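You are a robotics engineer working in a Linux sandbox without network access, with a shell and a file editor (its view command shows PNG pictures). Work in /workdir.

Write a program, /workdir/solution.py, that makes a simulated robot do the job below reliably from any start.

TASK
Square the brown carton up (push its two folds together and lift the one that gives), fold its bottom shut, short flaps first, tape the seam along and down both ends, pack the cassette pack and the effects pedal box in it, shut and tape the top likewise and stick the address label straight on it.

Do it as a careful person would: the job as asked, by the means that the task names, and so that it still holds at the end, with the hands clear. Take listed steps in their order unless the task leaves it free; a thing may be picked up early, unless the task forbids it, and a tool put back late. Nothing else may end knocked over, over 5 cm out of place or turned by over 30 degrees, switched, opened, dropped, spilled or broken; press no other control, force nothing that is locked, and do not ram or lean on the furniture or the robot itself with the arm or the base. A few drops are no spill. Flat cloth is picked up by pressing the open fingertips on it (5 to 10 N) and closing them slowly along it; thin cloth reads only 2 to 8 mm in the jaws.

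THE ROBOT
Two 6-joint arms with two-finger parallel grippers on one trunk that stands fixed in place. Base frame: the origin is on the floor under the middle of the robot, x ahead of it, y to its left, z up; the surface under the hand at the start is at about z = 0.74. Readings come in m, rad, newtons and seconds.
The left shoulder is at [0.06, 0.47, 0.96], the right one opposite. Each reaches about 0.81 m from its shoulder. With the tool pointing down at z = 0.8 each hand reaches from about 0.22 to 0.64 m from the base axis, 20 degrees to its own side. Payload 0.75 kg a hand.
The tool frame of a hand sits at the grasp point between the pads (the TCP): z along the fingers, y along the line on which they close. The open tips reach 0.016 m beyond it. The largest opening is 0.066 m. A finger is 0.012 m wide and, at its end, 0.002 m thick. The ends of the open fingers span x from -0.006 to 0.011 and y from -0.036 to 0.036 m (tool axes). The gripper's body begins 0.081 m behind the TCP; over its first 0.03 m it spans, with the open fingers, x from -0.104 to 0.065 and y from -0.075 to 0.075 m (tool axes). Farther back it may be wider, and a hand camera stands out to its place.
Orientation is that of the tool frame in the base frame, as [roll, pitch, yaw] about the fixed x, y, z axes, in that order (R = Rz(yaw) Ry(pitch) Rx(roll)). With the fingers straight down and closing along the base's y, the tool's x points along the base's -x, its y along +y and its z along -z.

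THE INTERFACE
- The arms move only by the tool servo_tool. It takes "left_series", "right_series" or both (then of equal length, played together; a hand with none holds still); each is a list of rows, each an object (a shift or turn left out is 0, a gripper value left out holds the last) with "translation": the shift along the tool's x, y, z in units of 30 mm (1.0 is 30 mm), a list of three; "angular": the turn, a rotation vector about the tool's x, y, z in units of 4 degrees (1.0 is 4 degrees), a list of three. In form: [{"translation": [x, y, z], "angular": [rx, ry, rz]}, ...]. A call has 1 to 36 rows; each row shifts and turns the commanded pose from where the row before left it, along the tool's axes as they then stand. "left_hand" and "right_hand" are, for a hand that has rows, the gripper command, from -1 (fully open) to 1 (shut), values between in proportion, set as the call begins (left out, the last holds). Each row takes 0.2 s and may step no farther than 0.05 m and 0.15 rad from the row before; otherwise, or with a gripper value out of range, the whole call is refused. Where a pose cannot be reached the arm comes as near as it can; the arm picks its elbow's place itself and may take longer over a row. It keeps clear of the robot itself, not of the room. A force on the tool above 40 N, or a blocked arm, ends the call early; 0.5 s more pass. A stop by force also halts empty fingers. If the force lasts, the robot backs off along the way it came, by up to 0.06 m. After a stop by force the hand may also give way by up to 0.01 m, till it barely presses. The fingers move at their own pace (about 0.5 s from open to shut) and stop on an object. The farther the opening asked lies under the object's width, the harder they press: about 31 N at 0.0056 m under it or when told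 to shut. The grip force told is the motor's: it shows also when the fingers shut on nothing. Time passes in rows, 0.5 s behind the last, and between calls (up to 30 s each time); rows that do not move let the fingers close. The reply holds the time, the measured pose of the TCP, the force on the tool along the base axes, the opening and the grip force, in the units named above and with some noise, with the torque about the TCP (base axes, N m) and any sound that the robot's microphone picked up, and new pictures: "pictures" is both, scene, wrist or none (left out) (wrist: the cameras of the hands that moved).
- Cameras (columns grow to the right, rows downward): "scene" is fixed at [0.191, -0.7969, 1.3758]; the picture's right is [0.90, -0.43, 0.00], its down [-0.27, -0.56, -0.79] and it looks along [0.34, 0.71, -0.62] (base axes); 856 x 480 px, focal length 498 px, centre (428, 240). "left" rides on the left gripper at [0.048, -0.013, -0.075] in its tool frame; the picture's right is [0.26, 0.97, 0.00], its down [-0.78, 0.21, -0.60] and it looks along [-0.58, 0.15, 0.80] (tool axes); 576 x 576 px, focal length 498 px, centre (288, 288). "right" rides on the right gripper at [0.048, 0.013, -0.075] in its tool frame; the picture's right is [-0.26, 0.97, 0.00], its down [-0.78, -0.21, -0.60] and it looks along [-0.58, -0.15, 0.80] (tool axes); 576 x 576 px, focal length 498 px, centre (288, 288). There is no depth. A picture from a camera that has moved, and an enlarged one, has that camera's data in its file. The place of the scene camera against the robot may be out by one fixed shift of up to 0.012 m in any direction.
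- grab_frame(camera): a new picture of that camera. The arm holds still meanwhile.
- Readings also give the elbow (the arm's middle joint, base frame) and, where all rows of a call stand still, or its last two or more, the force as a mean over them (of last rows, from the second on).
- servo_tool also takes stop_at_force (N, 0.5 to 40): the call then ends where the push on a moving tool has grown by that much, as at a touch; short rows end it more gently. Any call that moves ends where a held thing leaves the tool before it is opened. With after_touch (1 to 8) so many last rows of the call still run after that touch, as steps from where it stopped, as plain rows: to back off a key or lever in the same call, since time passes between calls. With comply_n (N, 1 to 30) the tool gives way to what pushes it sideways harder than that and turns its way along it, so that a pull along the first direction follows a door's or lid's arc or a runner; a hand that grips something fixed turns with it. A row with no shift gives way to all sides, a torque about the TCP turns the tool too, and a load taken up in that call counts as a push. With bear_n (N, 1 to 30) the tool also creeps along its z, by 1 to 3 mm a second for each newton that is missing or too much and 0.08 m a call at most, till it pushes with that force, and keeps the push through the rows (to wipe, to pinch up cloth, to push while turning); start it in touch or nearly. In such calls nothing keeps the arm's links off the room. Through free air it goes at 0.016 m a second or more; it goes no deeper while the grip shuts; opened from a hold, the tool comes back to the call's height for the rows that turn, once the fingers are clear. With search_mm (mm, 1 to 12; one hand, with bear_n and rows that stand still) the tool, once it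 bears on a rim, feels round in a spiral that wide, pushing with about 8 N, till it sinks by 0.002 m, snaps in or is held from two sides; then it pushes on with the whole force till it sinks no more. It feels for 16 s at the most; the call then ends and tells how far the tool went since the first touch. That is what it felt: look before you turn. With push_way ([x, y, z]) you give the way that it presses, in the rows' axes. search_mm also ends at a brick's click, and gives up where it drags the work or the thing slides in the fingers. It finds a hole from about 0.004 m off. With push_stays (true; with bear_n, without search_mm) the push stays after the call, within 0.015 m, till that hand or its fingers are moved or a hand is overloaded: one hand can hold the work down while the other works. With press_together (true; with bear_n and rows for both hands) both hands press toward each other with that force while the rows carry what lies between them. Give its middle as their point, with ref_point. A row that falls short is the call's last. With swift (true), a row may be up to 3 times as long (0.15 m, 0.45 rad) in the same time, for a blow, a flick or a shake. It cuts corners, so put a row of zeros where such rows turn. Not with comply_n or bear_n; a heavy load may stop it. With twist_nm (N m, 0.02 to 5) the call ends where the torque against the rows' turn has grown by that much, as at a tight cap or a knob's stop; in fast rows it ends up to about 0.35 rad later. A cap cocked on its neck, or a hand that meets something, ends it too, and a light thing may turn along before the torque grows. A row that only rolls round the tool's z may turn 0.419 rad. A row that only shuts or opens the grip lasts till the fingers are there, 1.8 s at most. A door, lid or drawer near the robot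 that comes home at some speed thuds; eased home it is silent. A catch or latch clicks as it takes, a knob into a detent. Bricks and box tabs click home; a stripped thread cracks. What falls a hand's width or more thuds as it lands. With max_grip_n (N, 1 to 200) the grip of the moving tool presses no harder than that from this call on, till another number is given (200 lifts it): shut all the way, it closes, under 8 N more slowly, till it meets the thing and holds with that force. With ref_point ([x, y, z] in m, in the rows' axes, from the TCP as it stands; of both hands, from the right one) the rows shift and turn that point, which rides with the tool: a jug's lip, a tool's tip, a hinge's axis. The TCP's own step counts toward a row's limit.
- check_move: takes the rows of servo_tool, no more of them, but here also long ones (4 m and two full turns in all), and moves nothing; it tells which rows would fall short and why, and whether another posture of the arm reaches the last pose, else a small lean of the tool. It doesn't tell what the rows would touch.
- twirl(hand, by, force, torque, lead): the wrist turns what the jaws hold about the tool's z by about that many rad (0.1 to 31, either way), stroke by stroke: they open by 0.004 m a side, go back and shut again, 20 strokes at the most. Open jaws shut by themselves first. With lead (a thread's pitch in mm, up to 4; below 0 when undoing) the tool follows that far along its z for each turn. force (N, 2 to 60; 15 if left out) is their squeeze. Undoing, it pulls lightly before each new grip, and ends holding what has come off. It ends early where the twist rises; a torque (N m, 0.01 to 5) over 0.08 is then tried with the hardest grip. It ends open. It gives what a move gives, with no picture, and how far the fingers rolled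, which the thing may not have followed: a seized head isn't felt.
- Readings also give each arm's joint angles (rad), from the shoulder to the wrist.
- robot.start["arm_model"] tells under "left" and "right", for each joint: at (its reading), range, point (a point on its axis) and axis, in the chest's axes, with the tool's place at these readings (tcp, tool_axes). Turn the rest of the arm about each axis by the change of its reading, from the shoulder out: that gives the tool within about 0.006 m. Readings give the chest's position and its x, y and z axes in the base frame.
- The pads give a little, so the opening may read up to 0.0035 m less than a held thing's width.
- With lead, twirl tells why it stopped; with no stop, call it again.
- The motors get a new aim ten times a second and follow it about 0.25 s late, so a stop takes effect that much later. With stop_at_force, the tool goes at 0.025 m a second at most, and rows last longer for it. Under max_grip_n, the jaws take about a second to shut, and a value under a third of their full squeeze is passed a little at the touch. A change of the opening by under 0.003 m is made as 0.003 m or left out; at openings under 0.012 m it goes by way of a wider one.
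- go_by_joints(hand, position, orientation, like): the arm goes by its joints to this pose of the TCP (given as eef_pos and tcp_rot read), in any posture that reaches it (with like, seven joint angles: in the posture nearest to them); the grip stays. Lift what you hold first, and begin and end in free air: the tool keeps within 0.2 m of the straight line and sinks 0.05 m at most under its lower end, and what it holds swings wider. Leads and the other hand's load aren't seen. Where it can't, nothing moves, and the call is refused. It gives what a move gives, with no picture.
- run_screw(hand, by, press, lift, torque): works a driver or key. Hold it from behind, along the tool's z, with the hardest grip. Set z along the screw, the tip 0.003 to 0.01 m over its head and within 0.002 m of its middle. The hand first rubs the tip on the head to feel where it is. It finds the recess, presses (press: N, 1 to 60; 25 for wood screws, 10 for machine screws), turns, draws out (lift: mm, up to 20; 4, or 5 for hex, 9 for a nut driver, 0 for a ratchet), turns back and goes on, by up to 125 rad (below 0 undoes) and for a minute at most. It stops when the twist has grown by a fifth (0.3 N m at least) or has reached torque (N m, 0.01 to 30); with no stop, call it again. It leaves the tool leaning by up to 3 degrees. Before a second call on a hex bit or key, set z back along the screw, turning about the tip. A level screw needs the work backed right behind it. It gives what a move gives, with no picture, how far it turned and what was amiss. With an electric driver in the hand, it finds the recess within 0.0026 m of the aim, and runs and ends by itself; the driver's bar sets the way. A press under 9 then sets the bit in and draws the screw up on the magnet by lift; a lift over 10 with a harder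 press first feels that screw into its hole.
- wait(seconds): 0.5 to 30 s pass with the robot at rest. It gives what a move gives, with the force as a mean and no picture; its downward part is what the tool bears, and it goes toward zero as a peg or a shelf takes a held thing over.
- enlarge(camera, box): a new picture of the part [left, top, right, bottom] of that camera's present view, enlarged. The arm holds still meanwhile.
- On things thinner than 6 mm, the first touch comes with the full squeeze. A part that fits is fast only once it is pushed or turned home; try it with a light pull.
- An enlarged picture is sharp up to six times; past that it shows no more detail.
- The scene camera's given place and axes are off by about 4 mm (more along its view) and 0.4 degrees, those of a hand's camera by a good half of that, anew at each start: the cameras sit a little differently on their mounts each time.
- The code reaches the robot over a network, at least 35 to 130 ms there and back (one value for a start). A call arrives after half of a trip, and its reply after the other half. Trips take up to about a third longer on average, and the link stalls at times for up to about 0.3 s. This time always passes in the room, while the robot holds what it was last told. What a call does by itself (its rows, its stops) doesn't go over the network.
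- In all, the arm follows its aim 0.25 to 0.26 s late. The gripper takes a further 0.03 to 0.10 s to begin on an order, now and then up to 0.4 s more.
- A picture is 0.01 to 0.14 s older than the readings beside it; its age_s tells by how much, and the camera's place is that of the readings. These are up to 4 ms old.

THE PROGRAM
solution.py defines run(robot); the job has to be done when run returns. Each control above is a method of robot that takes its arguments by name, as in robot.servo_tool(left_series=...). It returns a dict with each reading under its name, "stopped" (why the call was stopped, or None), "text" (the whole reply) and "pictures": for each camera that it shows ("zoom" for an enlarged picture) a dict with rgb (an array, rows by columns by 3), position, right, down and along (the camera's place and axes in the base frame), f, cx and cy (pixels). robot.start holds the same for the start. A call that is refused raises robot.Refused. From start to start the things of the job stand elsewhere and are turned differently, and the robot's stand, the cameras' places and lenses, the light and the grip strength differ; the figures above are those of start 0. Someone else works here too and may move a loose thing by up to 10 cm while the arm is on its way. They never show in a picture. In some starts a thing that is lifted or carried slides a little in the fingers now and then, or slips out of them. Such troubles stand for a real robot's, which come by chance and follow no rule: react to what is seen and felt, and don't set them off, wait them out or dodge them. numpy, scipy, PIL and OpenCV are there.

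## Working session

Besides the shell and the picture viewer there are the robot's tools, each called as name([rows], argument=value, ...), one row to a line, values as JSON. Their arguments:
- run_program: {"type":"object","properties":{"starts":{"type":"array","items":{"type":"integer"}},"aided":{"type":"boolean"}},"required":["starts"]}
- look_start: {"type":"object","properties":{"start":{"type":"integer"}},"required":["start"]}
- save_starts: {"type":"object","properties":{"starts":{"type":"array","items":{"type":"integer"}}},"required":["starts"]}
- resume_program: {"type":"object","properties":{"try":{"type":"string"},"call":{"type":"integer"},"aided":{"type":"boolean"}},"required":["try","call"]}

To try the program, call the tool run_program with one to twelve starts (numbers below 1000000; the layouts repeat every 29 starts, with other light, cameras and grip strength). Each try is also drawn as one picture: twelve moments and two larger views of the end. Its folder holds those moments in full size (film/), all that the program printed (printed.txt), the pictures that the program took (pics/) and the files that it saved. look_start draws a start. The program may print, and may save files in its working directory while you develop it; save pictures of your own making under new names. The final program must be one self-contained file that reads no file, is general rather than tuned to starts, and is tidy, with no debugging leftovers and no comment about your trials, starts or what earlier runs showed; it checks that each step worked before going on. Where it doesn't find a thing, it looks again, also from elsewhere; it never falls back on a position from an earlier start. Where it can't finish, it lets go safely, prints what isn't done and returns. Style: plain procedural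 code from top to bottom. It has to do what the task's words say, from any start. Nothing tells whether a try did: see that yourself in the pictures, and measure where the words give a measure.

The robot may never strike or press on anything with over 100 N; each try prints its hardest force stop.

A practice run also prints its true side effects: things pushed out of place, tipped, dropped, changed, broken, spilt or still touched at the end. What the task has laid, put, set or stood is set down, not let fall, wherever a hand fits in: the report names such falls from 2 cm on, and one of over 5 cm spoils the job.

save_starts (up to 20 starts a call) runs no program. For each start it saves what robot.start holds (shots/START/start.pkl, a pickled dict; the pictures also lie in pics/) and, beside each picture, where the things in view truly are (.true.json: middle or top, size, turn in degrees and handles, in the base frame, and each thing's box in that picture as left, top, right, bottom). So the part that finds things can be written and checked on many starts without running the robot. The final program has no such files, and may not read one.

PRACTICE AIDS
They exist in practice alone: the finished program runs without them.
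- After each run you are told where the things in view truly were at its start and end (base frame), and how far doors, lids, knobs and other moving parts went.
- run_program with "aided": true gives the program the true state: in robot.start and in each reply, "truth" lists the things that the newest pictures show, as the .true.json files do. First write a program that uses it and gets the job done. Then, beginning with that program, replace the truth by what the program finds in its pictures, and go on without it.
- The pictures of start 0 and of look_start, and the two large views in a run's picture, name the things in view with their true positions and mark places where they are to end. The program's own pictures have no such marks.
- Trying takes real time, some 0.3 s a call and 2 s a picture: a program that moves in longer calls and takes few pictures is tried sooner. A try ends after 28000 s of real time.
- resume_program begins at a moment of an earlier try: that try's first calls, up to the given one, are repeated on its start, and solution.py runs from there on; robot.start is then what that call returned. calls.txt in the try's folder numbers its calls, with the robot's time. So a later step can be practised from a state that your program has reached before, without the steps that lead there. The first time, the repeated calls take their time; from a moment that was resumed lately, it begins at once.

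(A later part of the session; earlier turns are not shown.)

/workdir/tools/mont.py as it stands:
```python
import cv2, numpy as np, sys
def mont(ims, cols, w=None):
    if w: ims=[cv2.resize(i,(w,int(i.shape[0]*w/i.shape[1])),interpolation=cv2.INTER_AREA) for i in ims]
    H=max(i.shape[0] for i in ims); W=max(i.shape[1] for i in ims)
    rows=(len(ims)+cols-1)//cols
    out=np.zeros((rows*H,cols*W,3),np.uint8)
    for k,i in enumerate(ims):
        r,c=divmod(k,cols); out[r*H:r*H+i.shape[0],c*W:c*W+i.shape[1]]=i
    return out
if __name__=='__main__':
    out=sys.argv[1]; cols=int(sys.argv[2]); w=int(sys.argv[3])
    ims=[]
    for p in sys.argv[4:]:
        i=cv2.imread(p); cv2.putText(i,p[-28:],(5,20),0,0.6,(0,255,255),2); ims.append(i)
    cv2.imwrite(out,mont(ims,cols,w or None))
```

```bash
cd /workdir; cat src/base0.py src/log.py src/kin.py src/mot1.py
```

```text
import numpy as np, cv2, json, pickle
from scipy.spatial.transform import Rotation as Rot
np.set_printoptions(precision=4, suppress=True, linewidth=200)
A=lambda *a: np.array(a[0] if len(a)==1 else a, float)
def unit(v):
    v=np.asarray(v,float); return v/np.linalg.norm(v)
def rv(v): return Rot.from_rotvec(v).as_matrix()
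def vr(R): return Rot.from_matrix(R).as_rotvec()
def Rz(a): return rv([0,0,a])
def frame(z,x):
    z=unit(z); x=unit(np.asarray(x,float)-z*np.dot(x,z)); return np.column_stack([x,np.cross(z,x),z])
def meas(r,h): return A(r[h+'_eef_pos']), Rot.from_euler('xyz',r[h+'_tcp_rot']).as_matrix()
class S: pass
def init(robot):
    S.robot=robot; S.r=robot.start; S.n=0
    S.cmd={h:meas(S.r,h) for h in ('left','right')}
def rows_to(p,R,path):
    rows=[]
    for p2,R2 in path:
        rows.append({'translation':[float(x) for x in R.T@(p2-p)/0.03],'angular':[float(x) for x in vr(R.T@R2)/np.radians(4)]})
        p,R=p2,R2
    return rows
def line(p,R,p2,R2,step=0.03,turn=0.12,n=None):
    w=vr(R.T@R2)
    n=n or max(1,int(np.ceil(max(np.linalg.norm(p2-p)/step,np.linalg.norm(w)/turn))))
    return [(p+(p2-p)*k/n,R@rv(w*k/n)) for k in range(1,n+1)]
def show(tag=''):
    r=S.r
    for h in ('left','right'):
        p,R=meas(r,h); pc,Rc=S.cmd[h]
        print(tag,h,'p',p,'err',p-pc,np.degrees(vr(R@Rc.T)).round(1),'F',r[h+'_contact_force'],'w',r[h+'_width'],'stop',r['stopped'])
def move(h,p2,R2=None,grip=None,step=0.03,turn=0.12,**kw):
    p,R=S.cmd[h]
    if R2 is None: R2=R
    path=line(p,R,A(p2),R2,step,turn)
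    for i in range(0,len(path),36):
        a={h+'_series':rows_to(*S.cmd[h],path[i:i+36])}
        if grip is not None: a[h+'_hand']=grip
        S.r=S.robot.servo_tool(**a,**kw); S.cmd[h]=path[i:i+36][-1]
    return S.r
def truth(r): return {t['name']:t for t in r.get('truth',[])}
_f=open('log.txt','w',buffering=1); _print=print
def print(*a,**k): _print(*a,file=_f,**k)
def Ry(a): return rv([0,a,0])
def Rx(a): return rv([a,0,0])
SIDE={'left':-1.0,'right':1.0}
SHOULDER={'left':A(0.06,0.47,0.96),'right':A(0.06,-0.47,0.96)}
UPPER,BEND,FORE,HAND=0.30585,0.1959,0.3,0.1997
LIMITS=A([[-3.05,3.05],[-1.815,1.22],[0.035,3.10],[-3.05,3.05],[-1.83,2.199],[-3.05,3.05]])
def joints(r,h):
    q=A(r[h+'_joint angles'])[[0,1,3,4,5,6]]; s=SIDE[h]
    return q*A(s,1,1,s,1,s)
def fk(h,q):
    B=Rz(q[0]); e=SHOULDER[h]+B@Ry(q[1]+BEND)@A(0,0,UPPER)
    F=B@Ry(q[1]+q[2]); w=e+F[:,2]*FORE
    R=F@Rz(q[3])@Ry(q[4])@Rz(q[5])
    return w+R[:,2]*HAND,R,e,w
def wrap(a): return (a+np.pi)%(2*np.pi)-np.pi
def ik(h,p,R):
    d=p-R[:,2]*HAND-SHOULDER[h]; D=np.linalg.norm(d)
    if D>=UPPER+FORE-1e-4 or D<0.03: return []
    q0=np.arctan2(d[1],d[0]); el=np.arctan2(np.hypot(d[0],d[1]),d[2])
    a=np.arccos((UPPER**2+D*D-FORE**2)/(2*UPPER*D)); b=np.arccos((FORE**2+D*D-UPPER**2)/(2*FORE*D))
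    q1=el-a-BEND; q2=el+b-q1
    M=(Rz(q0)@Ry(q1+q2)).T@R
    q4=np.arccos(np.clip(M[2,2],-1,1)); q3=np.arctan2(M[1,2],M[0,2]); q5=np.arctan2(M[2,1],-M[2,0])
    return [A(q0,q1,q2,q3,q4,q5),A(q0,q1,q2,wrap(q3+np.pi),-q4,wrap(q5+np.pi))]
def margin(q): return min((q-LIMITS[:,0]).min(),(LIMITS[:,1]-q).min())
def reach(h,p,R): return UPPER+FORE-np.linalg.norm(p-R[:,2]*HAND-SHOULDER[h])
def project(cam,P):
    d=A(P)-cam['position']; z=d@A(cam['along'])
    return np.stack([cam['cx']+cam['f']*(d@A(cam['right']))/z,cam['cy']+cam['f']*(d@A(cam['down']))/z],-1)
def ray(cam,px):
    px=A(px); return A(cam['along'])+((px[...,0:1]-cam['cx'])*A(cam['right'])+(px[...,1:2]-cam['cy'])*A(cam['down']))/cam['f']
def on_plane(cam,px,z):
    d=ray(cam,px); return A(cam['position'])+d*((z-cam['position'][2])/d[...,2:3])
def zoom(P,half=0.15,camera='scene',cam=None):
    cam=cam or S.cam
    c=project(cam,P); s=half*cam['f']/((A(P)-cam['position'])@A(cam['along']))
    H,W=(480,856) if camera=='scene' else (576,576)
    box=[int(max(0,c[0]-s*W/H)),int(max(0,c[1]-s)),int(min(W,c[0]+s*W/H)),int(min(H,c[1]+s))]
    return S.robot.enlarge(camera=camera,box=box)
def jac(h,q):
    p,R,e,w=fk(h,q); B=Rz(q[0]); F=B@Ry(q[1]+q[2])
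    ax=[A(0,0,1),B[:,1],B[:,1],F[:,2],(F@Rz(q[3]))[:,1],R[:,2]]; at=[SHOULDER[h],SHOULDER[h],e,w,w,w]
    return np.array([np.r_[np.cross(a,p-o),a] for a,o in zip(ax,at)]).T
import re
HANDS=('left','right')
UP=A(0,0,1)
DOWN=frame([0,0,-1],[-1,0,0])
PLAY=A(0.0025,0.019,0.0065,0.004,0.004,0.003); SAG=A(-0.001,0.007,0.003,0.003,0.002,-0.001)
STIFF=A(200,150,150,45,50,10)
_init=init
def init(robot):
    _init(robot); S.sent=dict(S.cmd); S.q={h:joints(S.r,h) for h in HANDS}
    S.way={h:np.zeros(6) for h in HANDS}; S.sag={h:np.zeros(6) for h in HANDS}
    S.push={h:np.zeros(3) for h in HANDS}
    S.cam=robot.start['pictures'].get('scene')
def nearest(h,p,R,q):
    s=ik(h,p,R)
    if not s: return None
    return min(s,key=lambda x:np.abs(wrap(x-q))[3:].sum())
def lead(h,p,R):
    q=nearest(h,p,R,S.q[h])
    if q is None or margin(q)<0:
        print('UNREACHABLE',h,p,R[:,2],reach(h,p,R),q); raise RuntimeError('unreachable')
    S.way[h]=np.clip(S.way[h]+wrap(q-S.q[h])/0.0015,-1,1); S.q[h]=q
    return fk(h,q+PLAY*S.way[h]-S.sag[h]+jac(h,q)[:3].T@S.push[h]/STIFF)[:2]
def play(left=None,right=None,lg=None,rg=None,**kw):
    S.robot.save()
    paths={h:list(p) for h,p in (('left',left),('right',right)) if p}
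    n=max(len(p) for p in paths.values())
    last={h:S.sent[h] for h in paths}; out={h:[] for h in paths}
    for k in range(n):
        nxt={h:lead(h,*p[min(k,len(p)-1)]) for h,p in paths.items()}
        m=max(len(line(*last[h],*nxt[h],0.048,0.145)) for h in paths)
        for h in paths: out[h]+=line(*last[h],*nxt[h],n=m)
        last=nxt
    n=len(out[h]); pics=kw.pop('pictures',None)
    for h in paths: S.cmd[h]=paths[h][-1]
    for i in range(0,n,36):
        a={}
        for h,g in (('left',lg),('right',rg)):
            if h in paths:
                a[h+'_series']=rows_to(*S.sent[h],out[h][i:i+36])
                if g is not None: a[h+'_hand']=g
        if pics and i+36>=n: a['pictures']=pics
        S.r=S.robot.servo_tool(**a,**kw); S.n+=1
        for h in paths: S.sent[h]=out[h][i:i+36][-1]
        L=[l for l in S.r['text'].split('\n') if not re.match(r'(left|right)_(eef_pos|tcp_rot|contact_force|torque|width|gripper_force|joint angles|elbow)|chest|time_s|(left|right) joints allow|stopped',l)]
        if L: print('   text:',L)
        if 'out of reach' in S.r['text']: raise RuntimeError('desync')
        if S.r['stopped']:
            print('STOPPED',S.r['stopped'][:90])
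            for h in paths: S.cmd[h]=meas(S.r,h); S.sent[h]=_meas(S.r,h); S.q[h]=joints(S.r,h); S.way[h]*=0; S.sag[h]*=0
            break
    return S.r
def path(h,*way,step=0.03,turn=0.12):
    p,R=S.cmd[h]; out=[]
    for w in way:
        p2,R2=w if isinstance(w,tuple) else (w,R)
        out+=line(p,R,A(p2),R2,step,turn); p,R=A(p2),R2
    return out
def mv(h,*way,grip=None,step=0.03,turn=0.12,**kw):
    return play(**{h:path(h,*way,step=step,turn=turn),h[0]+'g':grip},**kw)
def settle(h,n=2,tol=0.0012):
    for k in range(n):
        p,R=meas(S.r,h)
        if np.linalg.norm(p-S.cmd[h][0])<tol: return
        q=nearest(h,p,R,S.q[h]); S.sag[h]=S.sag[h]+wrap(q-S.q[h]); S.q[h]=q
        play(**{h:[S.cmd[h]]})
def jpath(h,p2,R2,flip=None):
    q=joints(S.r,h); p,R=S.cmd[h]
    q=min(ik(h,p,R),key=lambda s:np.abs(wrap(s-q)).sum())
    s=[x for x in ik(h,A(p2),R2) if margin(x)>0]
    q2=min(s,key=lambda s:np.abs(s-q).sum()) if flip is None else ik(h,A(p2),R2)[flip]
    n=2
    while True:
        out=[fk(h,q+(q2-q)*k/n)[:2] for k in range(n+1)]
        if all(np.linalg.norm(a[0]-b[0])<0.04 and np.linalg.norm(vr(a[1].T@b[1]))<0.13 for a,b in zip(out,out[1:])) and np.abs(q2-q).max()/n<0.2: return out[1:]
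        n+=1
def jmv(h,p2,R2,grip=None,flip=None,**kw): return play(**{h:jpath(h,p2,R2,flip),h[0]+'g':grip},**kw)
def sh(h,tag=''):
    r=S.r; p,R=meas(r,h); pc,Rc=S.cmd[h]
    print(f'[{S.calls}]',tag,h[0],'p',p.round(3),'err',((p-pc)*1000).round(1),np.degrees(vr(R@Rc.T)).round(1),'F',r[h+'_contact_force'],'w',r[h+'_width'],r[h+'_gripper_force'])
def tr(r,names=('brown carton',)):
    T=truth(r); S.T={**getattr(S,"T",{}),**T}; s=""
    for n in names:
        if n in T: t=T[n]; s+=f"{n} {t['centre']} yaw {t['yaw']} tilt {t['tilt']} | "
    for n,t in sorted(T.items()):
        if 'now' in t: w=n.split()[2:]; s+=''.join(x[0] for x in w[:2])+f"={t['now']:.0f} "
    print(f"   T[{S.calls}]:",s); return T
def snap(P,half=0.2,names=('brown carton',)):
    r=zoom(P,half,cam=S.cam); S.n+=1; return tr(r,names)
def pic(c):
    r=S.robot.grab_frame(camera=c); S.n+=1
    if c=='scene': S.cam=r['pictures']['scene']
    return r
def opening(w): return float(np.clip(1-2*w/0.066,-1,1))
def touch(h,d=-UP,far=0.04,step=0.004,lag=0.004,coarse=0):
    if coarse: mv(h,S.cmd[h][0]+d*coarse,step=0.008)
    for k in range(int(far/step)):
        mv(h,S.cmd[h][0]+d*step)
        if (S.cmd[h][0]-meas(S.r,h)[0])@d>lag: return True
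    return False
def cam_in_tool(h):
    s=SIDE[h]
    Ct=np.column_stack([[-0.26*s,0.97,0],[-0.78,-0.21*s,-0.6],[-0.58,-0.15*s,0.8]]); U,_,V=np.linalg.svd(Ct)
    return A(0.048,0.013*s,-0.075),U@V
def lookpose(h,pos,look,zmin=0.77):
    best=None; pc,Ct=cam_in_tool(h)
    for roll in np.radians(np.arange(0,360,10)):
        al=unit(look-pos); x=unit(np.cross(al,[0.3,1,0.1])); x=rv(al*roll)@x
        R=np.column_stack([x,np.cross(al,x),al])@Ct.T; p=pos-R@pc
        pts=p+A([[0,0.036,0.016],[0,-0.036,0.016],[0.065,0,-0.075],[-0.104,0,-0.1],[0.025,0.075,-0.08],[0.025,-0.075,-0.08],[-0.025,0.075,-0.08],[-0.025,-0.075,-0.08],[0.03,0.03,-0.2],[-0.03,-0.03,-0.2]])@R.T
        for q in ik(h,p,R)[:1]:
            if pts[:,2].min()>zmin and margin(q)>0.1:
                sc=min(margin(q),reach(h,p,R)*10)-0.1*abs(q[5])-0.1*abs(q[3])
                if best is None or sc>best[0]: best=(sc,p,R)
    return best and best[1:]
def goz(h,z,tol=0.0012,n=8):
    for k in range(n):
        e=z-meas(S.r,h)[0][2]
        if abs(e)<tol: return
        mv(h,S.cmd[h][0]+UP*np.clip(e*1.2,-0.008,0.008))

def both(f,ts,**kw): return play(**{h:[f(h,t) for t in ts] for h in HANDS},**kw)
def jboth(f,**kw): return play(**{h:jpath(h,*f(h)) for h in HANDS},**kw)
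def mboth(f,step=0.02,**kw): return play(**{h:path(h,f(h),step=step) for h in HANDS},**kw)
def shb(tag=''):
    for h in HANDS: sh(h,tag)
```

```bash
cd /workdir; cat src/off9.py src/fold0.py src/fold1.py src/gun0.py exp/f14.py src/dev1.py
```

```text
OFF={'left':np.radians([-0.63,0.17,0.15,2.07,-0.72,-0.62]),'right':np.radians([-0.67,0.02,0.22,2.1,-1.12,1.9])}
_meas=meas; _joints=joints
def joints(r,h): return _joints(r,h)+OFF[h]
def meas(r,h):
    q=_joints(r,h); p,R=_meas(r,h); a,Ra=fk(h,q)[:2]; b,Rb=fk(h,q+OFF[h])[:2]
    return p+b-a,Rb@Ra.T@R
def lead(h,p,R):
    q=nearest(h,p,R,S.q[h])
    if q is None or margin(q-OFF[h])<0:
        print('UNREACHABLE',h,p,R[:,2],reach(h,p,R),q); raise RuntimeError('unreachable')
    S.way[h]=np.clip(S.way[h]+wrap(q-S.q[h])/0.0015,-1,1); S.q[h]=q
    return fk(h,q-OFF[h]+PLAY*S.way[h]-S.sag[h]+jac(h,q)[:3].T@S.push[h]/STIFF)[:2]
def rebase():
    if not getattr(S,'based',0):
        for h in HANDS: S.q[h]=S.q[h]+OFF[h]; S.cmd[h]=fk(h,S.q[h])[:2]
        S.based=1
def box(T):
    f,b=A(T['brown carton front wall']['centre'] if 'brown carton front wall' in T else T['brown carton']['centre']),A(T['brown carton back wall']['centre'])
    a=np.radians(T['brown carton']['yaw']); return (f+b)/2,A(np.cos(a),np.sin(a),0)
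def fpose(P,n,r,al,ga,off=0.004):
    al,ga=np.radians(al),np.radians(ga)
    tip=P+r*(UP*np.cos(al)-n*np.sin(al))+off*(n*np.cos(al)+UP*np.sin(al))
    R=frame(-n*np.sin(ga)-UP*np.cos(ga),-n*np.cos(ga)+UP*np.sin(ga))
    return tip-R@A(-0.003,0,0.016),R
def lpose(c,u,h,r,al,off=0.005,up=0,out=0,ga=0.8):
    n=np.cross(UP,u)*SIDE[h]; m=u*SIDE[h]; al=np.radians(al)
    tip=c+n*0.0767+r*(UP*np.cos(al)-n*np.sin(al))+off*(n*np.cos(al)+UP*np.sin(al))+UP*up+m*out
    R=frame(-m*np.sin(ga)-UP*np.cos(ga),-m*np.cos(ga)+UP*np.sin(ga))
    return tip-R@A(0,0,0.016),R
def lpose2(c,u,h,r,al,off=0.004,up=0,out=0,lean=0.3,along=0.9):
    n=-np.cross(UP,u)*SIDE[h]; m=u*SIDE[h]; al=np.radians(al)
    tip=c+n*0.0767+r*(UP*np.cos(al)-n*np.sin(al))+off*(n*np.cos(al)+UP*np.sin(al))+UP*up+m*out
    R=frame(-(m*along+n*lean+UP*0.8),-UP)
    return tip-R@A(0,0,0.016),R
def hold(c,d,s,z,w=0.0,ga=0.8):
    R=frame(-d*np.sin(ga)-UP*np.cos(ga),-UP)
    return c+d*s+np.cross(-d,UP)*-w+UP*z-R@A(0.008,0,0.016),R
def dirn(a): return A(np.cos(np.radians(a)),np.sin(np.radians(a)),0)
def strad(c,m,n,s,a,z,rho,ga=50):
    # inner tip: s inside of long flap n, a inside of the short hinge at end m, z over the hinge
    ga,rho=np.radians(ga),np.radians(rho); zt=-m*np.sin(ga)-UP*np.cos(ga); k=UP*np.sin(ga)-m*np.cos(ga)
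    e=n*np.cos(rho)+k*np.sin(rho); up=k*np.cos(rho)-n*np.sin(rho)
    R=frame(zt,-up); tip=c+m*(0.1067-a)+n*(0.0767-s)+UP*z
    return tip+e*0.033-zt*0.016,R
def keys(K,n):
    K=A(K); return [K[i]+(K[i+1]-K[i])*t for i in range(len(K)-1) for t in np.arange(1,n+1)/n]
def guard(lim=0.028):
    for h in HANDS:
        if S.r['stopped'] or np.linalg.norm(meas(S.r,h)[0]-S.cmd[h][0])>lim: raise RuntimeError('lag')
def seen(d):
    T=snap(S.c); c,u=box(T); c[2]=S.c[2]; S.c=c; d=u*np.sign(u@d); return c,d,-np.cross(d,UP)
def lever(c,m,n,a,r,be,bh,ga=45,off=0.002):
    # outer tip on the long flap n at radius r and angle be; hand turned about the hinge by bh
    be,bh,ga=np.radians([be,bh,ga]); k=UP*np.cos(bh)-n*np.sin(bh); e=n*np.cos(bh)+UP*np.sin(bh)
    zt=-m*np.sin(ga)-k*np.cos(ga); R=frame(zt,-k)
    tip=c+UP*0.0035+m*(0.1067-a)+n*0.0767+r*(UP*np.cos(be)-n*np.sin(be))+off*(n*np.cos(be)+UP*np.sin(be))
    return tip-e*0.033-zt*0.016,R
def shove(c,m,n,a,r,be,ga=50,off=0.003):
    be,ga=np.radians([be,ga]); R=frame(-n*np.sin(ga)-UP*np.cos(ga),-UP)
    tip=c+UP*0.0035+m*(0.1067-a)+n*0.0767+r*(UP*np.cos(be)-n*np.sin(be))+off*(n*np.cos(be)+UP*np.sin(be))
    return tip-R@A(0.005,0,0.016),R
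HL,HW=0.1067,0.0767
def pt(s,w,z): return S.c+S.d*s+np.cross(S.d,UP)*w+UP*z
def look(half=0.2):
    T=snap(S.c,half); T={**S.T,**T}; c,u=box(T); c[2]=S.c[2]; S.c=c; S.d=u*np.sign(u@S.d); S.f=np.cross(S.d,UP); print('     c',c.round(4),np.degrees(np.arctan2(S.d[1],S.d[0])).round(1))
def lean(m,ga): ga=np.radians(ga); return -m*np.sin(ga)-UP*np.cos(ga)
def creaser(a,z,ga,w,s=0.04):
    R=frame(lean(S.d,ga),S.f); e=R[:,1]*np.sign(R[:,1]@-S.d)
    return pt(HL-a,s-HW,z)-e*w/2-R[:,2]*0.016,R
def poker(m,s,w,z,ga):
    R=frame(lean(m,ga),-UP); return pt(s,w,z)-R[:,2]*0.016,R
def about(pose,P,w): Q=rv(w); return P+Q@(pose[0]-P),Q@pose[1]
def arc(r,be,off=0.003):
    be=np.radians(be); return r*np.sin(be)-off*np.cos(be),0.0035+r*np.cos(be)+off*np.sin(be)
def go(h,P,**k): play(**{h:P},**k); sh(h); guard()
def flappinch(m,side,a,r,ga):
    R=frame(lean(m,ga),-UP); return S.c+m*(HL-a)+S.f*side*HW+UP*(0.0035+r)-R[:,2]*0.016,R
def holder(s,w,z,ga=46):
    R=frame(lean(S.d,ga),-UP); return pt(s,w,z)-R@A(0.008,0,0.016),R
from scipy.optimize import least_squares
ROLLER=A(0.1415,-0.051,0.0); HANDLE=A(-0.093,-0.017,0)
def gunpose(g,R0):
    c=A(g['centre']); h=A(g['handles'][0])
    def f(x):
        R=rv(x)@R0; u=R[:,0]
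        return np.r_[(c+R@HANDLE-h)/0.001,(np.degrees(np.arccos(R[2,2]))-g['tilt'])/0.7,np.degrees(wrap(np.arctan2(u[1],u[0])-np.radians(g['yaw'])))*np.hypot(u[0],u[1])/0.7,x/0.3]
    s=least_squares(f,np.zeros(3)); return c,rv(s.x)@R0
def gunsee(half=0.15,at=None,h='right'):
    p,R=meas(S.r,h)
    r=zoom(p+R@S.g[0]*0.8 if at is None else at,half,cam=S.cam); S.n+=1
    T=truth(r); g=T.get('red tape gun')
    if g:
        c,Rg=gunpose(g,R@S.g[1]); ro=c+Rg@ROLLER; S.g=(R.T@(ro-p),R.T@Rg)
        print('   roller',ro.round(3),'u',Rg[:,0].round(2),'w',Rg[:,2].round(2),'in tool',(S.g[0]*1000).round(0),'rot',"psi",np.degrees(np.arctan2(S.g[1][2,0],abs(S.g[1][0,0]))).round(1),"yaw",np.degrees(S.g[1][1,0]).round(1),"roll",np.degrees(S.g[1][1,2]).round(1))
    new=[(n,T[n]) for n in T if 'tape' in n and n!='red tape gun']
    if new: print('   ',new)
    return T
def gpose(ro,d,el):
    # travel direction d (horizontal), handle elevation el
    el=np.radians(el); u=-(d*np.cos(el)+UP*np.sin(el)); w=np.cross(-d,UP); Rg=np.column_stack([u,np.cross(w,u),w])
    R=Rg@S.g[1].T; return A(ro)-R@S.g[0],R
def gpath(*way,d,step=0.01,turn=5):
    out=[]
    for (a,ea),(b,eb) in zip(way,way[1:]):
        n=max(1,int(np.ceil(max(np.linalg.norm(A(b)-a)/step,abs(eb-ea)/turn))))
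        out+=[gpose(A(a)+(A(b)-a)*k/n,d,ea+(eb-ea)*k/n) for k in range(1,n+1)]
    return out
def txt():
    t=S.r['text']; L=[l for l in t.split('\n') if not l.startswith(('left_','right_','chest','time_s'))]
    if L: print('   text:',L)
def swing(side,b0,b1,drop=0.006):
    P0=S.cmd['left']; n=int(np.ceil(abs(b1-b0)/5))
    go('left',[about(P0,pt(0,side*HW,0.0035-drop),-side*S.d*np.radians((b1-b0)*k/n)) for k in range(1,n+1)])
def take(side):
    jmv('left',*flappinch(S.d,side,-0.05,0.075,80),grip=opening(0.04),flip=1); mv('left',flappinch(S.d,side,-0.012,0.064,80)); settle('left'); print(np.degrees(S.q['left']).round())
    mv('left',flappinch(S.d,side,0.03,0.057,80),step=0.01); mv('left',S.cmd['left'][0],grip=1); sh('left')
def leave(side):
    S.robot.wait(seconds=8); snap(S.c); swing(side,76,48); p,R=S.cmd['left']; mv('left',p+UP*0.005,grip=opening(0.018)); mv('left',p+UP*0.005-R[:,2]*0.07,step=0.012); look()
def run(robot):
    mv('left',creaser(-0.05,0.09,45,0.055)); S.ang=dict(B=0,near=0)
    take(1); S.ang=None
    p,R=S.cmd['right']; mv('right',(p+UP*0.01-S.f*0.005,rv(np.cross(UP,S.f)*-0.08)@R),step=0.004); mv('right',S.cmd['right'][0],grip=0); mv('right',S.cmd['right'][0]+UP*0.11)
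    mv('left',S.cmd['left'][0]-UP*0.006,step=0.004); look(); S.ang=dict(near=0,far=0)
    f=lambda a,z,w=-0.012:poker(unit(-S.d-S.f*np.clip((0.045-a)*7,0,0.6)),a-HL,w,z,50)
    jmv('right',*f(-0.05,0.11),grip=1); mv('right',f(-0.02,0.062)); settle('right')
    go('right',[f(*k) for k in keys([(-0.02,0.062),(0.005,0.062),(0.025,0.057),(0.045,0.038),(0.055,0.01),(0.055,-0.01)],4)]); look(); S.ang=dict(near=0)
    swing(1,0,45)
    go('right',[f(*k) for k in keys([(0.055,-0.01),(0.05,0.005),(0.03,0.02),(-0.005,0.04)],3)]); mv('right',S.cmd['right'][0]+A(0,-0.08,0.03),S.cmd['right'][0]+A(-0.1,-0.15,0.05))
    swing(1,45,76); leave(1); S.ang=dict(far=45)
    take(-1); mv('left',S.cmd['left'][0]-UP*0.006,step=0.004); swing(-1,0,76); leave(-1); S.ang=dict(A=90)
    jmv('left',*holder(0.13,0.0,0.11),grip=-1,flip=0); mv('left',holder(0.06,0.0,0.07)); settle('left')
    go('left',path('left',holder(0.06,0,0.02),step=0.008)); look()
    go('left',path('left',holder(0.06,0,-0.018),step=0.005),lg=opening(0.05)); look()
    u=dirn(10); v=np.cross(UP,u); gc=A(0.529,-0.486,0.769)
    R=frame(lean(-u,40),u); p=gc-u*0.043-v*0.017; p[2]=0.765; S.ang=None
    jmv('right',p+UP*0.12,R,grip=opening(0.05),flip=0)
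    mv('right',p+UP*0.04,step=0.015); settle('right'); mv('right',p,step=0.01); settle('right'); mv('right',p,p,p,grip=1); sh('right')
    Rg=np.column_stack([u,v,UP]); S.g=(R.T@(gc+Rg@ROLLER-p),R.T@Rg)
    mv('right',p+UP*0.1,p+UP*0.2,step=0.01); gunsee(0.2)
    S.armed=1; S.ang=dict(A=90)
    jmv('right',*gpose(pt(-0.17,0,0.03),S.d,80),flip=0); gunsee(0.2); print(np.degrees(S.q['right']).round()); pic('right'); pic('left')
import copy,base64
class Proxy:
    def __init__(s,robot): s.rb=robot; s.start=robot.start; s.Refused=robot.Refused; s.n=0; s.f=open('state.pkl','wb')
    def save(s):
        d={k:v for k,v in vars(S).items() if not k.startswith('__') and k not in ('robot','r','cam','n')}
        if getattr(S,'cam',None): d['cam']={k:v for k,v in S.cam.items() if k!='rgb'}
        d['rd']={k:v for k,v in S.r.items() if k not in ('pictures','text','truth','arm_model')}
        pickle.dump((s.n,d),s.f); s.f.flush()
    def __getattr__(s,name):
        f=getattr(s.rb,name)
        def g(**k):
            s.save(); s.n+=1; r=f(**k); S.calls=s.n; return r
        return g
_run=run
def run(robot):
    p=Proxy(robot); init(p); S.calls=0
    if RESUME:
        p.n,d=pickle.loads(base64.b64decode(RESUME))
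        for k,v in d.items(): setattr(S,k,v)
    try: _run(p)
    except Exception:
        import traceback; print(traceback.format_exc()[-900:])
    p.save()
```

```bash
cd /workdir; cat exp/t4.py; cat runs/065_start9/log.txt | tail -30; ls runs/065_start9/pics | tail -8; cat tools/last.sh; cat tools/dry.py; cat tools/coll.py; cat tools/tplan2.py
```

```text
def run(robot):
    c=A(0.3725,-0.110,0.918); d=dirn(112); e=dirn(112)
    P=lambda s,z:c+d*s+UP*z
    g=S.g
    mv('left',S.cmd['left'][0]+UP*0.035,hold(c,d,0.06,0.012),step=0.008); mv('left',hold(c,d,0.06,-0.025),step=0.008); snap(c)
    mv('right',gpose(P(-0.12,0.05),e,70),gpose(P(-0.095,0.03),e,60),step=0.008); gunsee(0.15); S.g=g
    mv('right',gpose(P(-0.095,-0.008),e,60),step=0.005); shb(); gunsee(0.15); S.g=g
    mv('right',gpose(P(-0.05,-0.008),e,60),step=0.004); shb(); gunsee(0.15); S.g=g
    mv('right',gpose(P(-0.01,-0.008),e,60),step=0.004); shb(); gunsee(0.15); S.g=g
    mv('right',gpose(P(-0.02,0.06),e,55),step=0.005); shb(); gunsee(0.15); S.g=g;  snap(P(-0.07,0),0.1); pic('left')
     c [ 0.463  -0.1355  0.913 ] 130.0
[147]  r p [ 0.492 -0.189  0.916] err [-2.8  3.3  2.7] [ 0.2 -0.7  0. ] F [1.2, 0.6, 4.6] w 0.0 26.0
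   T[148]: brown carton [0.522, -0.09, 0.866] yaw 129.0 tilt 90 | bb=-1 bt=-1 bw=93 fb=-0 ft=0 lb=106 lt=1 lw=87 rb=84 rt=-0 rw=87 
     c [ 0.4595 -0.135   0.913 ] 129.0
[149]  l p [ 0.429 -0.038  0.961] err [-0.6 -0.7  4.2] [-1.1  0.7  0.2] F [-4.7, 5.2, 5.8] w 0.0026 32.9
[150]  r p [ 0.522 -0.241  0.96 ] err [-2.5  0.3 -2.8] [ 0.2 -0.1  0.2] F [9.6, 1.7, -0.8] w 0.0 25.9
[152]  l p [ 0.416 -0.048  0.933] err [0.4 0.5 2.8] [-0.6  0.3  0.6] F [-2.3, 4.3, 3.9] w 0.0026 33.4
   T[154]: brown carton [0.521, -0.089, 0.868] yaw 130.0 tilt 90 | bb=-1 bt=-1 bw=93 fb=74 ft=0 lb=89 lt=1 lw=87 rb=88 rt=-0 rw=87 
[155]  l p [ 0.426 -0.041  0.956] err [-1.3 -2.1  2. ] [ 0.1 -0.4  0.1] F [2.6, -6.6, 0.7] w 0.0024 33.4
   T[158]: brown carton [0.521, -0.089, 0.866] yaw 130.0 tilt 90 | bb=-1 bt=0 bw=92 fb=42 ft=1 lb=88 lw=88 rb=84 rt=-0 rw=88 
     c [ 0.46   -0.1355  0.913 ] 130.0
[-72.  26. 102. -41. -35.  32.]
   text: ['left_mean force: [-2.68, 6.4, 0.56]', 'right_mean force: [2.85, -0.26, -0.7]']
[163]  l p [ 0.342 -0.115  0.975] err [ 0.5 -1.4 -1.5] [-0.1  0.   0.1] F [-1.8, 4.3, 1.0] w 0.0024 33.0
[165]  l p [ 0.386 -0.08   0.934] err [-0.5 -3.7  9.4] [-0.6 -1.9 -0.1] F [-0.7, -0.8, 6.7] w 0.0026 32.6
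   T[167]: brown carton [0.519, -0.09, 0.867] yaw 129.0 tilt 90 | bb=72 bt=0 bw=92 fb=41 ft=1 lb=88 lt=1 lw=88 rb=89 rt=-0 rw=88 
[168]  l p [ 0.376 -0.087  0.955] err [ 0.5 -1.7  4.7] [-0.7  0.1 -0.1] F [-1.5, 0.3, -0.5] w 0.0024 33.1
   T[171]: brown carton [0.519, -0.09, 0.866] yaw 129.0 tilt 90 | bb=42 bt=0 bw=92 fb=41 ft=1 lb=88 lw=88 rb=88 rt=-0 rw=88 
     c [ 0.458 -0.137  0.913] 129.0
[176]  l p [ 0.416 -0.088  0.965] err [-0.7 -2.6 15. ] [-1.2 -1.3 -0.5] F [1.3, -3.7, 8.3] w 0.066 0.1
   T[177]: brown carton [0.519, -0.09, 0.866] yaw 129.0 tilt 90 | bb=55 bt=0 bw=92 fb=59 ft=1 lb=88 lt=1 lw=88 rb=88 rt=-0 rw=88 
     c [ 0.458 -0.137  0.913] 129.0
[178]  l p [ 0.417 -0.091  0.938] err [ 0.3 -5.5 25.9] [-2.4 -1.7 -0.5] F [1.8, -4.2, 12.3] w 0.0502 0.5
   T[179]: brown carton [0.519, -0.09, 0.866] yaw 129.0 tilt 90 | bb=88 bt=0 bw=92 fb=88 ft=1 lb=90 lt=1 lw=88 rb=90 rt=-0 rw=88 
     c [ 0.458 -0.137  0.913] 129.0
   text: ['left_mean force: [0.41, -0.86, 13.26]', 'right_mean force: [0.61, -0.51, -1.34]']
[186]  r p [ 0.49  -0.509  0.766] err [0.5 1.  1.1] [0.2 0.  0.3] F [0.8, 0.0, 0.2] w 0.0218 33.0
   roller [ 0.678 -0.51   0.972] u [0.98 0.19 0.02] w [-0.02 -0.01  1.  ] in tool [141.  34. 117.] rot psi 40.8 yaw -0.3 roll -0.1
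   roller [ 0.571 -0.265  0.944] u [ 0.15 -0.1  -0.98] w [-0.76 -0.65 -0.05] in tool [142.  33. 120.] rot psi 41.9 yaw -0.3 roll -0.6
[ 18.   7.  81.  14.  43. -31.]
220_zoom.json
220_zoom.png
222_zoom.json
222_zoom.png
223_right.json
223_right.png
224_left.json
224_left.png
#!/bin/bash
# usage: last.sh [cols] [width] [pattern] [lastN]
d=$(ls -d /workdir/runs/*/ | sort | tail -1); echo $d; cat $d/printed.txt $d/log.txt | grep -v 'mean force' | cut -c1-260
python3 /workdir/tools/mont.py /workdir/view/a.png ${1:-3} ${2:-450} $(ls $d/pics/*.png | grep -v '/000_' | grep -E "${3:-png}" | tail -${4:-6})
import os,sys,pickle,base64,numpy as np,tempfile
src=open('/workdir/solution.py').read(); os.chdir(tempfile.mkdtemp())
g={}; exec(src,g); S=g['S']; Rot=g['Rot']
st=pickle.load(open('/workdir/shots/9/start.pkl','rb'))
if g['RESUME']: st.update(pickle.loads(base64.b64decode(g['RESUME']))[1]['rd'])
class Fake:
    start=st
    class Refused(Exception): pass
    def rep(s):
        r=dict(st); r['text']=''; r['stopped']=None; r['truth']=list(getattr(S,'T',{}).values())
        for h in ('left','right'):
            p,R=g['fk'](h,S.q[h]-g.get('OFF',{h:0})[h])[:2]; r[h+'_eef_pos']=list(p); r[h+'_tcp_rot']=list(Rot.from_matrix(R).as_euler('xyz'))
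            q=(S.q[h]-g.get('OFF',{h:0})[h])*g['A'](g['SIDE'][h],1,1,g['SIDE'][h],1,g['SIDE'][h]); r[h+'_joint angles']=[q[0],q[1],0,*q[2:]]
        r['pictures']={k:v for k,v in st['pictures'].items()}; r['pictures']['zoom']=st['pictures']['scene']
        return r
    def __getattr__(s,n): return lambda **k:s.rep()
sys.path.insert(0,'/workdir/tools'); import coll
W={h:st[h+'_width'] for h in ('left','right')}; worst={}
_play=g['play']
def play(left=None,right=None,lg=None,rg=None,**kw):
    for h,x in (('left',lg),('right',rg)):
        if x is not None: W[h]=max(0.003,(1-x)*0.033)
    q=dict(S.q); P={'left':left or [],'right':right or []}; n=max(map(len,P.values())); rep={}
    for k in sorted({*range(0,n,2),n-1}):
        for h in P:
            if P[h]:
                x=g['nearest'](h,*P[h][min(k,len(P[h])-1)],q[h]); q[h]=q[h] if x is None else x
        M={h:coll.arm(h,q[h],W[h],g['fk']) for h in P}
        if getattr(S,'g',None) is not None and getattr(S,'armed',0):
            p,R=g['fk']('right',q['right'])[:2]; M['right'].update(coll.gun(p+R@S.g[0],R@S.g[1]))
        D={('L'+a,'R'+b):v for (a,b),v in coll.dist(M['left'],M['right'],0.015).items()}
        if getattr(S,'ang',None):
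            C=coll.carton(S.c,S.d,S.ang); C['table']=coll.bx([0.3,-1,0.7],[1,1,0.74])
            for h in P:
                if P[h]: D.update({(h[0].upper()+a,b):v for (a,b),v in coll.dist({k:v for k,v in M[h].items() if k[:2] not in ('f+','f-') or int(k[2])>3},C,0.004).items()})
            for h in P:
                if P[h]: D.update({(h[0].upper()+a[:2]+'tip',b):v for (a,b),v in coll.dist({k:v for k,v in M[h].items() if k[:2] in ('f+','f-') and int(k[2])<=3},{k:v for k,v in C.items() if k[0]=='w'},0.003).items()})
        for key,v in D.items():
            key=tuple(x[:3] if x[1:3] in ('f+','f-') and len(x)==4 else x for x in key); rep[key]=min(rep.get(key,1),v)
    if rep:
        import traceback; ln=[f.lineno for f in traceback.extract_stack() if f.name=='run' and f.filename=='<string>'][-1]
        print('  near',src.split('\n')[ln-1].strip()[:50],'|',' '.join(f'{a}/{b}:{v*1000:.0f}' for (a,b),v in sorted(rep.items(),key=lambda x:x[1])[:5]))
    return _play(left,right,lg,rg,**kw)
g['play']=play
g['run'](Fake()); t=open('log.txt').read()
if 'UNREACH' in t or 'Error' in t:
    print('DRY FAIL',[l for l in t.split('\n') if 'UNREACH' in l]); print('\n'.join(l for l in t.split('\n')[-30:] if 'in run' in l or 'Error' in l or l.startswith('    ') and '~' not in l and '^^' not in l)[-700:])
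else: print('dry ok'); print(' '.join(l for l in t.split('\n') if l.startswith('[') and l.endswith('.]')))
import numpy as np
def bx(lo,hi): lo,hi=np.array(lo,float),np.array(hi,float); return ((lo+hi)/2,np.eye(3),(hi-lo)/2)
def hand(h,w):
    s=1 if h=='right' else -1
    P={'body':bx([-.025,-.075,-.11],[.025,.075,-.078]),'motor':bx([-.03,-.035,-.2],[.03,.035,-.11]),
       'cam':bx([.038,.013*s-.012,-.09],[.065,.013*s+.012,-.065]),'dummy':bx([-.104,-.021,-.135],[-.055,.021,-.09]),'mount':bx([-.06,-.015,-.14],[-.025,.015,-.12])}
    for k,sg in (('f+',1),('f-',-1)):
        for i in range(8):
            t=(i+.6)/8; z1=.016-.094*i/8; z0=z1-.094/8; tt=min(1,t*.094/.081); th=.002+.024*tt; hw=.006+.024*tt
            ys=sorted([sg*w/2,sg*(w/2+th)]); P[f'{k}{i}']=bx([-hw+.002*(1-tt),ys[0],z0],[hw+.002*(1-tt),ys[1],z1])
    return P
def place(P,p,R): return {k:(p+R@c,R@Q,e) for k,(c,Q,e) in P.items()}
def arm(h,q,w,fk):
    p,R,e,wr=fk(h,q); P=place(hand(h,w),p,R)
    z=(wr-e)/np.linalg.norm(wr-e); x=np.cross(z,[0.1,0.2,1]); x/=np.linalg.norm(x)
    P['fore']=((e+wr)/2+z*0.01,np.column_stack([x,np.cross(z,x),z]),np.array([.033,.033,.16])); return P
def pts(b):
    c,Q,e=b; g=[np.linspace(-x,x,max(2,int(2*x/.008)+2)) for x in e]
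    G=np.stack(np.meshgrid(*g),-1).reshape(-1,3); G=G[(np.abs(G)>e-1e-9).any(1)]; return c+G@Q.T
def sd(X,b):
    c,Q,e=b; q=np.abs((X-c)@Q)-e; return (np.linalg.norm(np.maximum(q,0),axis=1)+np.minimum(q.max(1),0)).min()
def dist(P1,P2,lim):
    out={}
    for k1,a in P1.items():
        X=None
        for k2,b in P2.items():
            if sd(a[0][None],b)-np.linalg.norm(a[2])>lim: continue
            if X is None: X=pts(a)
            v=sd(X,b)
            if v<lim: out[(k1,k2)]=v
    return out
def carton(c,d,ang,HL=.1067,HW=.0767):
    U=np.array([0,0,1.]); f=np.cross(d,U); P={}; H=c[2]-.74
    for k,m,D,L,dz in (('A',d,HL,HW-.004,0),('B',-d,HL,HW-.004,0),('far',f,HW,HL,.0035),('near',-f,HW,HL,.0035)):
        t=np.cross(U,m); P['w'+k]=(c+m*D+U*(dz-H)/2,np.column_stack([t,m,U]),np.array([L,.002,(H+dz)/2]))
        if ang.get(k) is not None:
            a=np.radians(ang[k]); r=U*np.cos(a)-m*np.sin(a); P[k]=(c+m*D+U*dz+r*.0375,np.column_stack([t,np.cross(r,t),r]),np.array([L,.002,.0375]))
    return P
def gun(ro,Rg):
    o=ro-Rg@np.array([.1415,-.051,0])
    return place({'roll':bx([-.006,-.033,-.024],[.079,.053,.029]),'roll2':bx([-.016,-.012,-.024],[.089,.032,.029]),'roll3':bx([.015,-.043,-.024],[.058,.063,.029]),'plate':bx([-.03,-.035,-.029],[.12,.02,-.026]),'handle':bx([-.153,-.029,-.02],[-.023,-.005,.012])},o,Rg)
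exec(open('/workdir/tools/dev.py').read()); UP=A(0,0,1)
def gin(psi,sg,ug=-0.055):
    psi=np.radians(psi); u=A(sg*np.cos(psi),0,np.sin(psi)); v=A(0,-sg,0); Rg=np.column_stack([u,v,np.cross(u,v)])
    return Rg@A(0.1415-ug,-0.034,0.005),Rg
def gpose(g,ro,d,el):
    el=np.radians(el); u=-(d*np.cos(el)+UP*np.sin(el)); w=np.cross(-d,UP); Rg=np.column_stack([u,np.cross(w,u),w])
    R=Rg@g[1].T; return A(ro)-R@g[0],R
for psi,sg in ((37,-1),(56,1),(37,1)):
  for H in (0.918,0.843):
    g=gin(psi,sg); c=A(0.45,-0.13,H); d=A(np.cos(2.286),np.sin(2.286),0); print(psi,sg,H)
    for s,z,el in ((-0.135,-0.055,88),(-0.12,0.012,85),(-0.03,0.012,70),(0.11,0.012,45),(0.12,-0.055,35),(0.13,-0.055,60)):
        p,R=gpose(g,c+UP*z+d*s,d,el); q=ik('right',p,R)
        print('   ',s,z,el,'wrist',(p-R[:,2]*HAND).round(2),round(reach('right',p,R),3),q and np.degrees(q[0]).round())
```

```bash
cd /workdir; tools/last.sh 2 700 . 4; cat runs/065_start9/printed.txt | tail -20
```

```text
/workdir/runs/065_start9/
[-50.  21. 111.   0. -32.  -0.]
[138]  l p [ 0.464 -0.009  0.976] err [ 1.1  0.7 -0.3] [0.2 0.2 0.3] F [-5.4, 7.3, 2.1] w 0.0024 33.4
   T[143]: brown carton [0.524, -0.089, 0.867] yaw 130.0 tilt 90 | bb=-1 bt=-1 bw=93 fb=-0 ft=0 lb=0 lt=1 lw=87 rb=101 rt=-0 rw=87 
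     c [ 0.463  -0.1355  0.913 ] 130.0
[147]  r p [ 0.492 -0.189  0.916] err [-2.8  3.3  2.7] [ 0.2 -0.7  0. ] F [1.2, 0.6, 4.6] w 0.0 26.0
   T[148]: brown carton [0.522, -0.09, 0.866] yaw 129.0 tilt 90 | bb=-1 bt=-1 bw=93 fb=-0 ft=0 lb=106 lt=1 lw=87 rb=84 rt=-0 rw=87 
     c [ 0.4595 -0.135   0.913 ] 129.0
[149]  l p [ 0.429 -0.038  0.961] err [-0.6 -0.7  4.2] [-1.1  0.7  0.2] F [-4.7, 5.2, 5.8] w 0.0026 32.9
[150]  r p [ 0.522 -0.241  0.96 ] err [-2.5  0.3 -2.8] [ 0.2 -0.1  0.2] F [9.6, 1.7, -0.8] w 0.0 25.9
[152]  l p [ 0.416 -0.048  0.933] err [0.4 0.5 2.8] [-0.6  0.3  0.6] F [-2.3, 4.3, 3.9] w 0.0026 33.4
   T[154]: brown carton [0.521, -0.089, 0.868] yaw 130.0 tilt 90 | bb=-1 bt=-1 bw=93 fb=74 ft=0 lb=89 lt=1 lw=87 rb=88 rt=-0 rw=87 
[155]  l p [ 0.426 -0.041  0.956] err [-1.3 -2.1  2. ] [ 0.1 -0.4  0.1] F [2.6, -6.6, 0.7] w 0.0024 33.4
   T[158]: brown carton [0.521, -0.089, 0.866] yaw 130.0 tilt 90 | bb=-1 bt=0 bw=92 fb=42 ft=1 lb=88 lw=88 rb=84 rt=-0 rw=88 
     c [ 0.46   -0.1355  0.913 ] 130.0
[-72.  26. 102. -41. -35.  32.]
[163]  l p [ 0.342 -0.115  0.975] err [ 0.5 -1.4 -1.5] [-0.1  0.   0.1] F [-1.8, 4.3, 1.0] w 0.0024 33.0
[165]  l p [ 0.386 -0.08   0.934] err [-0.5 -3.7  9.4] [-0.6 -1.9 -0.1] F [-0.7, -0.8, 6.7] w 0.0026 32.6
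   T[167]: brown carton [0.519, -0.09, 0.867] yaw 129.0 tilt 90 | bb=72 bt=0 bw=92 fb=41 ft=1 lb=88 lt=1 lw=88 rb=89 rt=-0 rw=88 
[168]  l p [ 0.376 -0.087  0.955] err [ 0.5 -1.7  4.7] [-0.7  0.1 -0.1] F [-1.5, 0.3, -0.5] w 0.0024 33.1
   T[171]: brown carton [0.519, -0.09, 0.866] yaw 129.0 tilt 90 | bb=42 bt=0 bw=92 fb=41 ft=1 lb=88 lw=88 rb=88 rt=-0 rw=88 
     c [ 0.458 -0.137  0.913] 129.0
[176]  l p [ 0.416 -0.088  0.965] err [-0.7 -2.6 15. ] [-1.2 -1.3 -0.5] F [1.3, -3.7, 8.3] w 0.066 0.1
   T[177]: brown carton [0.519, -0.09, 0.866] yaw 129.0 tilt 90 | bb=55 bt=0 bw=92 fb=59 ft=1 lb=88 lt=1 lw=88 rb=88 rt=-0 rw=88 
     c [ 0.458 -0.137  0.913] 129.0
[178]  l p [ 0.417 -0.091  0.938] err [ 0.3 -5.5 25.9] [-2.4 -1.7 -0.5] F [1.8, -4.2, 12.3] w 0.0502 0.5
   T[179]: brown carton [0.519, -0.09, 0.866] yaw 129.0 tilt 90 | bb=88 bt=0 bw=92 fb=88 ft=1 lb=90 lt=1 lw=88 rb=90 rt=-0 rw=88 
     c [ 0.458 -0.137  0.913] 129.0
[186]  r p [ 0.49  -0.509  0.766] err [0.5 1.  1.1] [0.2 0.  0.3] F [0.8, 0.0, 0.2] w 0.0218 33.0
   roller [ 0.678 -0.51   0.972] u [0.98 0.19 0.02] w [-0.02 -0.01  1.  ] in tool [141.  34. 117.] rot psi 40.8 yaw -0.3 roll -0.1
   roller [ 0.571 -0.265  0.944] u [ 0.15 -0.1  -0.98] w [-0.76 -0.65 -0.05] in tool [142.  33. 120.] rot psi 41.9 yaw -0.3 roll -0.6
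[ 18.   7.  81.  14.  43. -31.]
```

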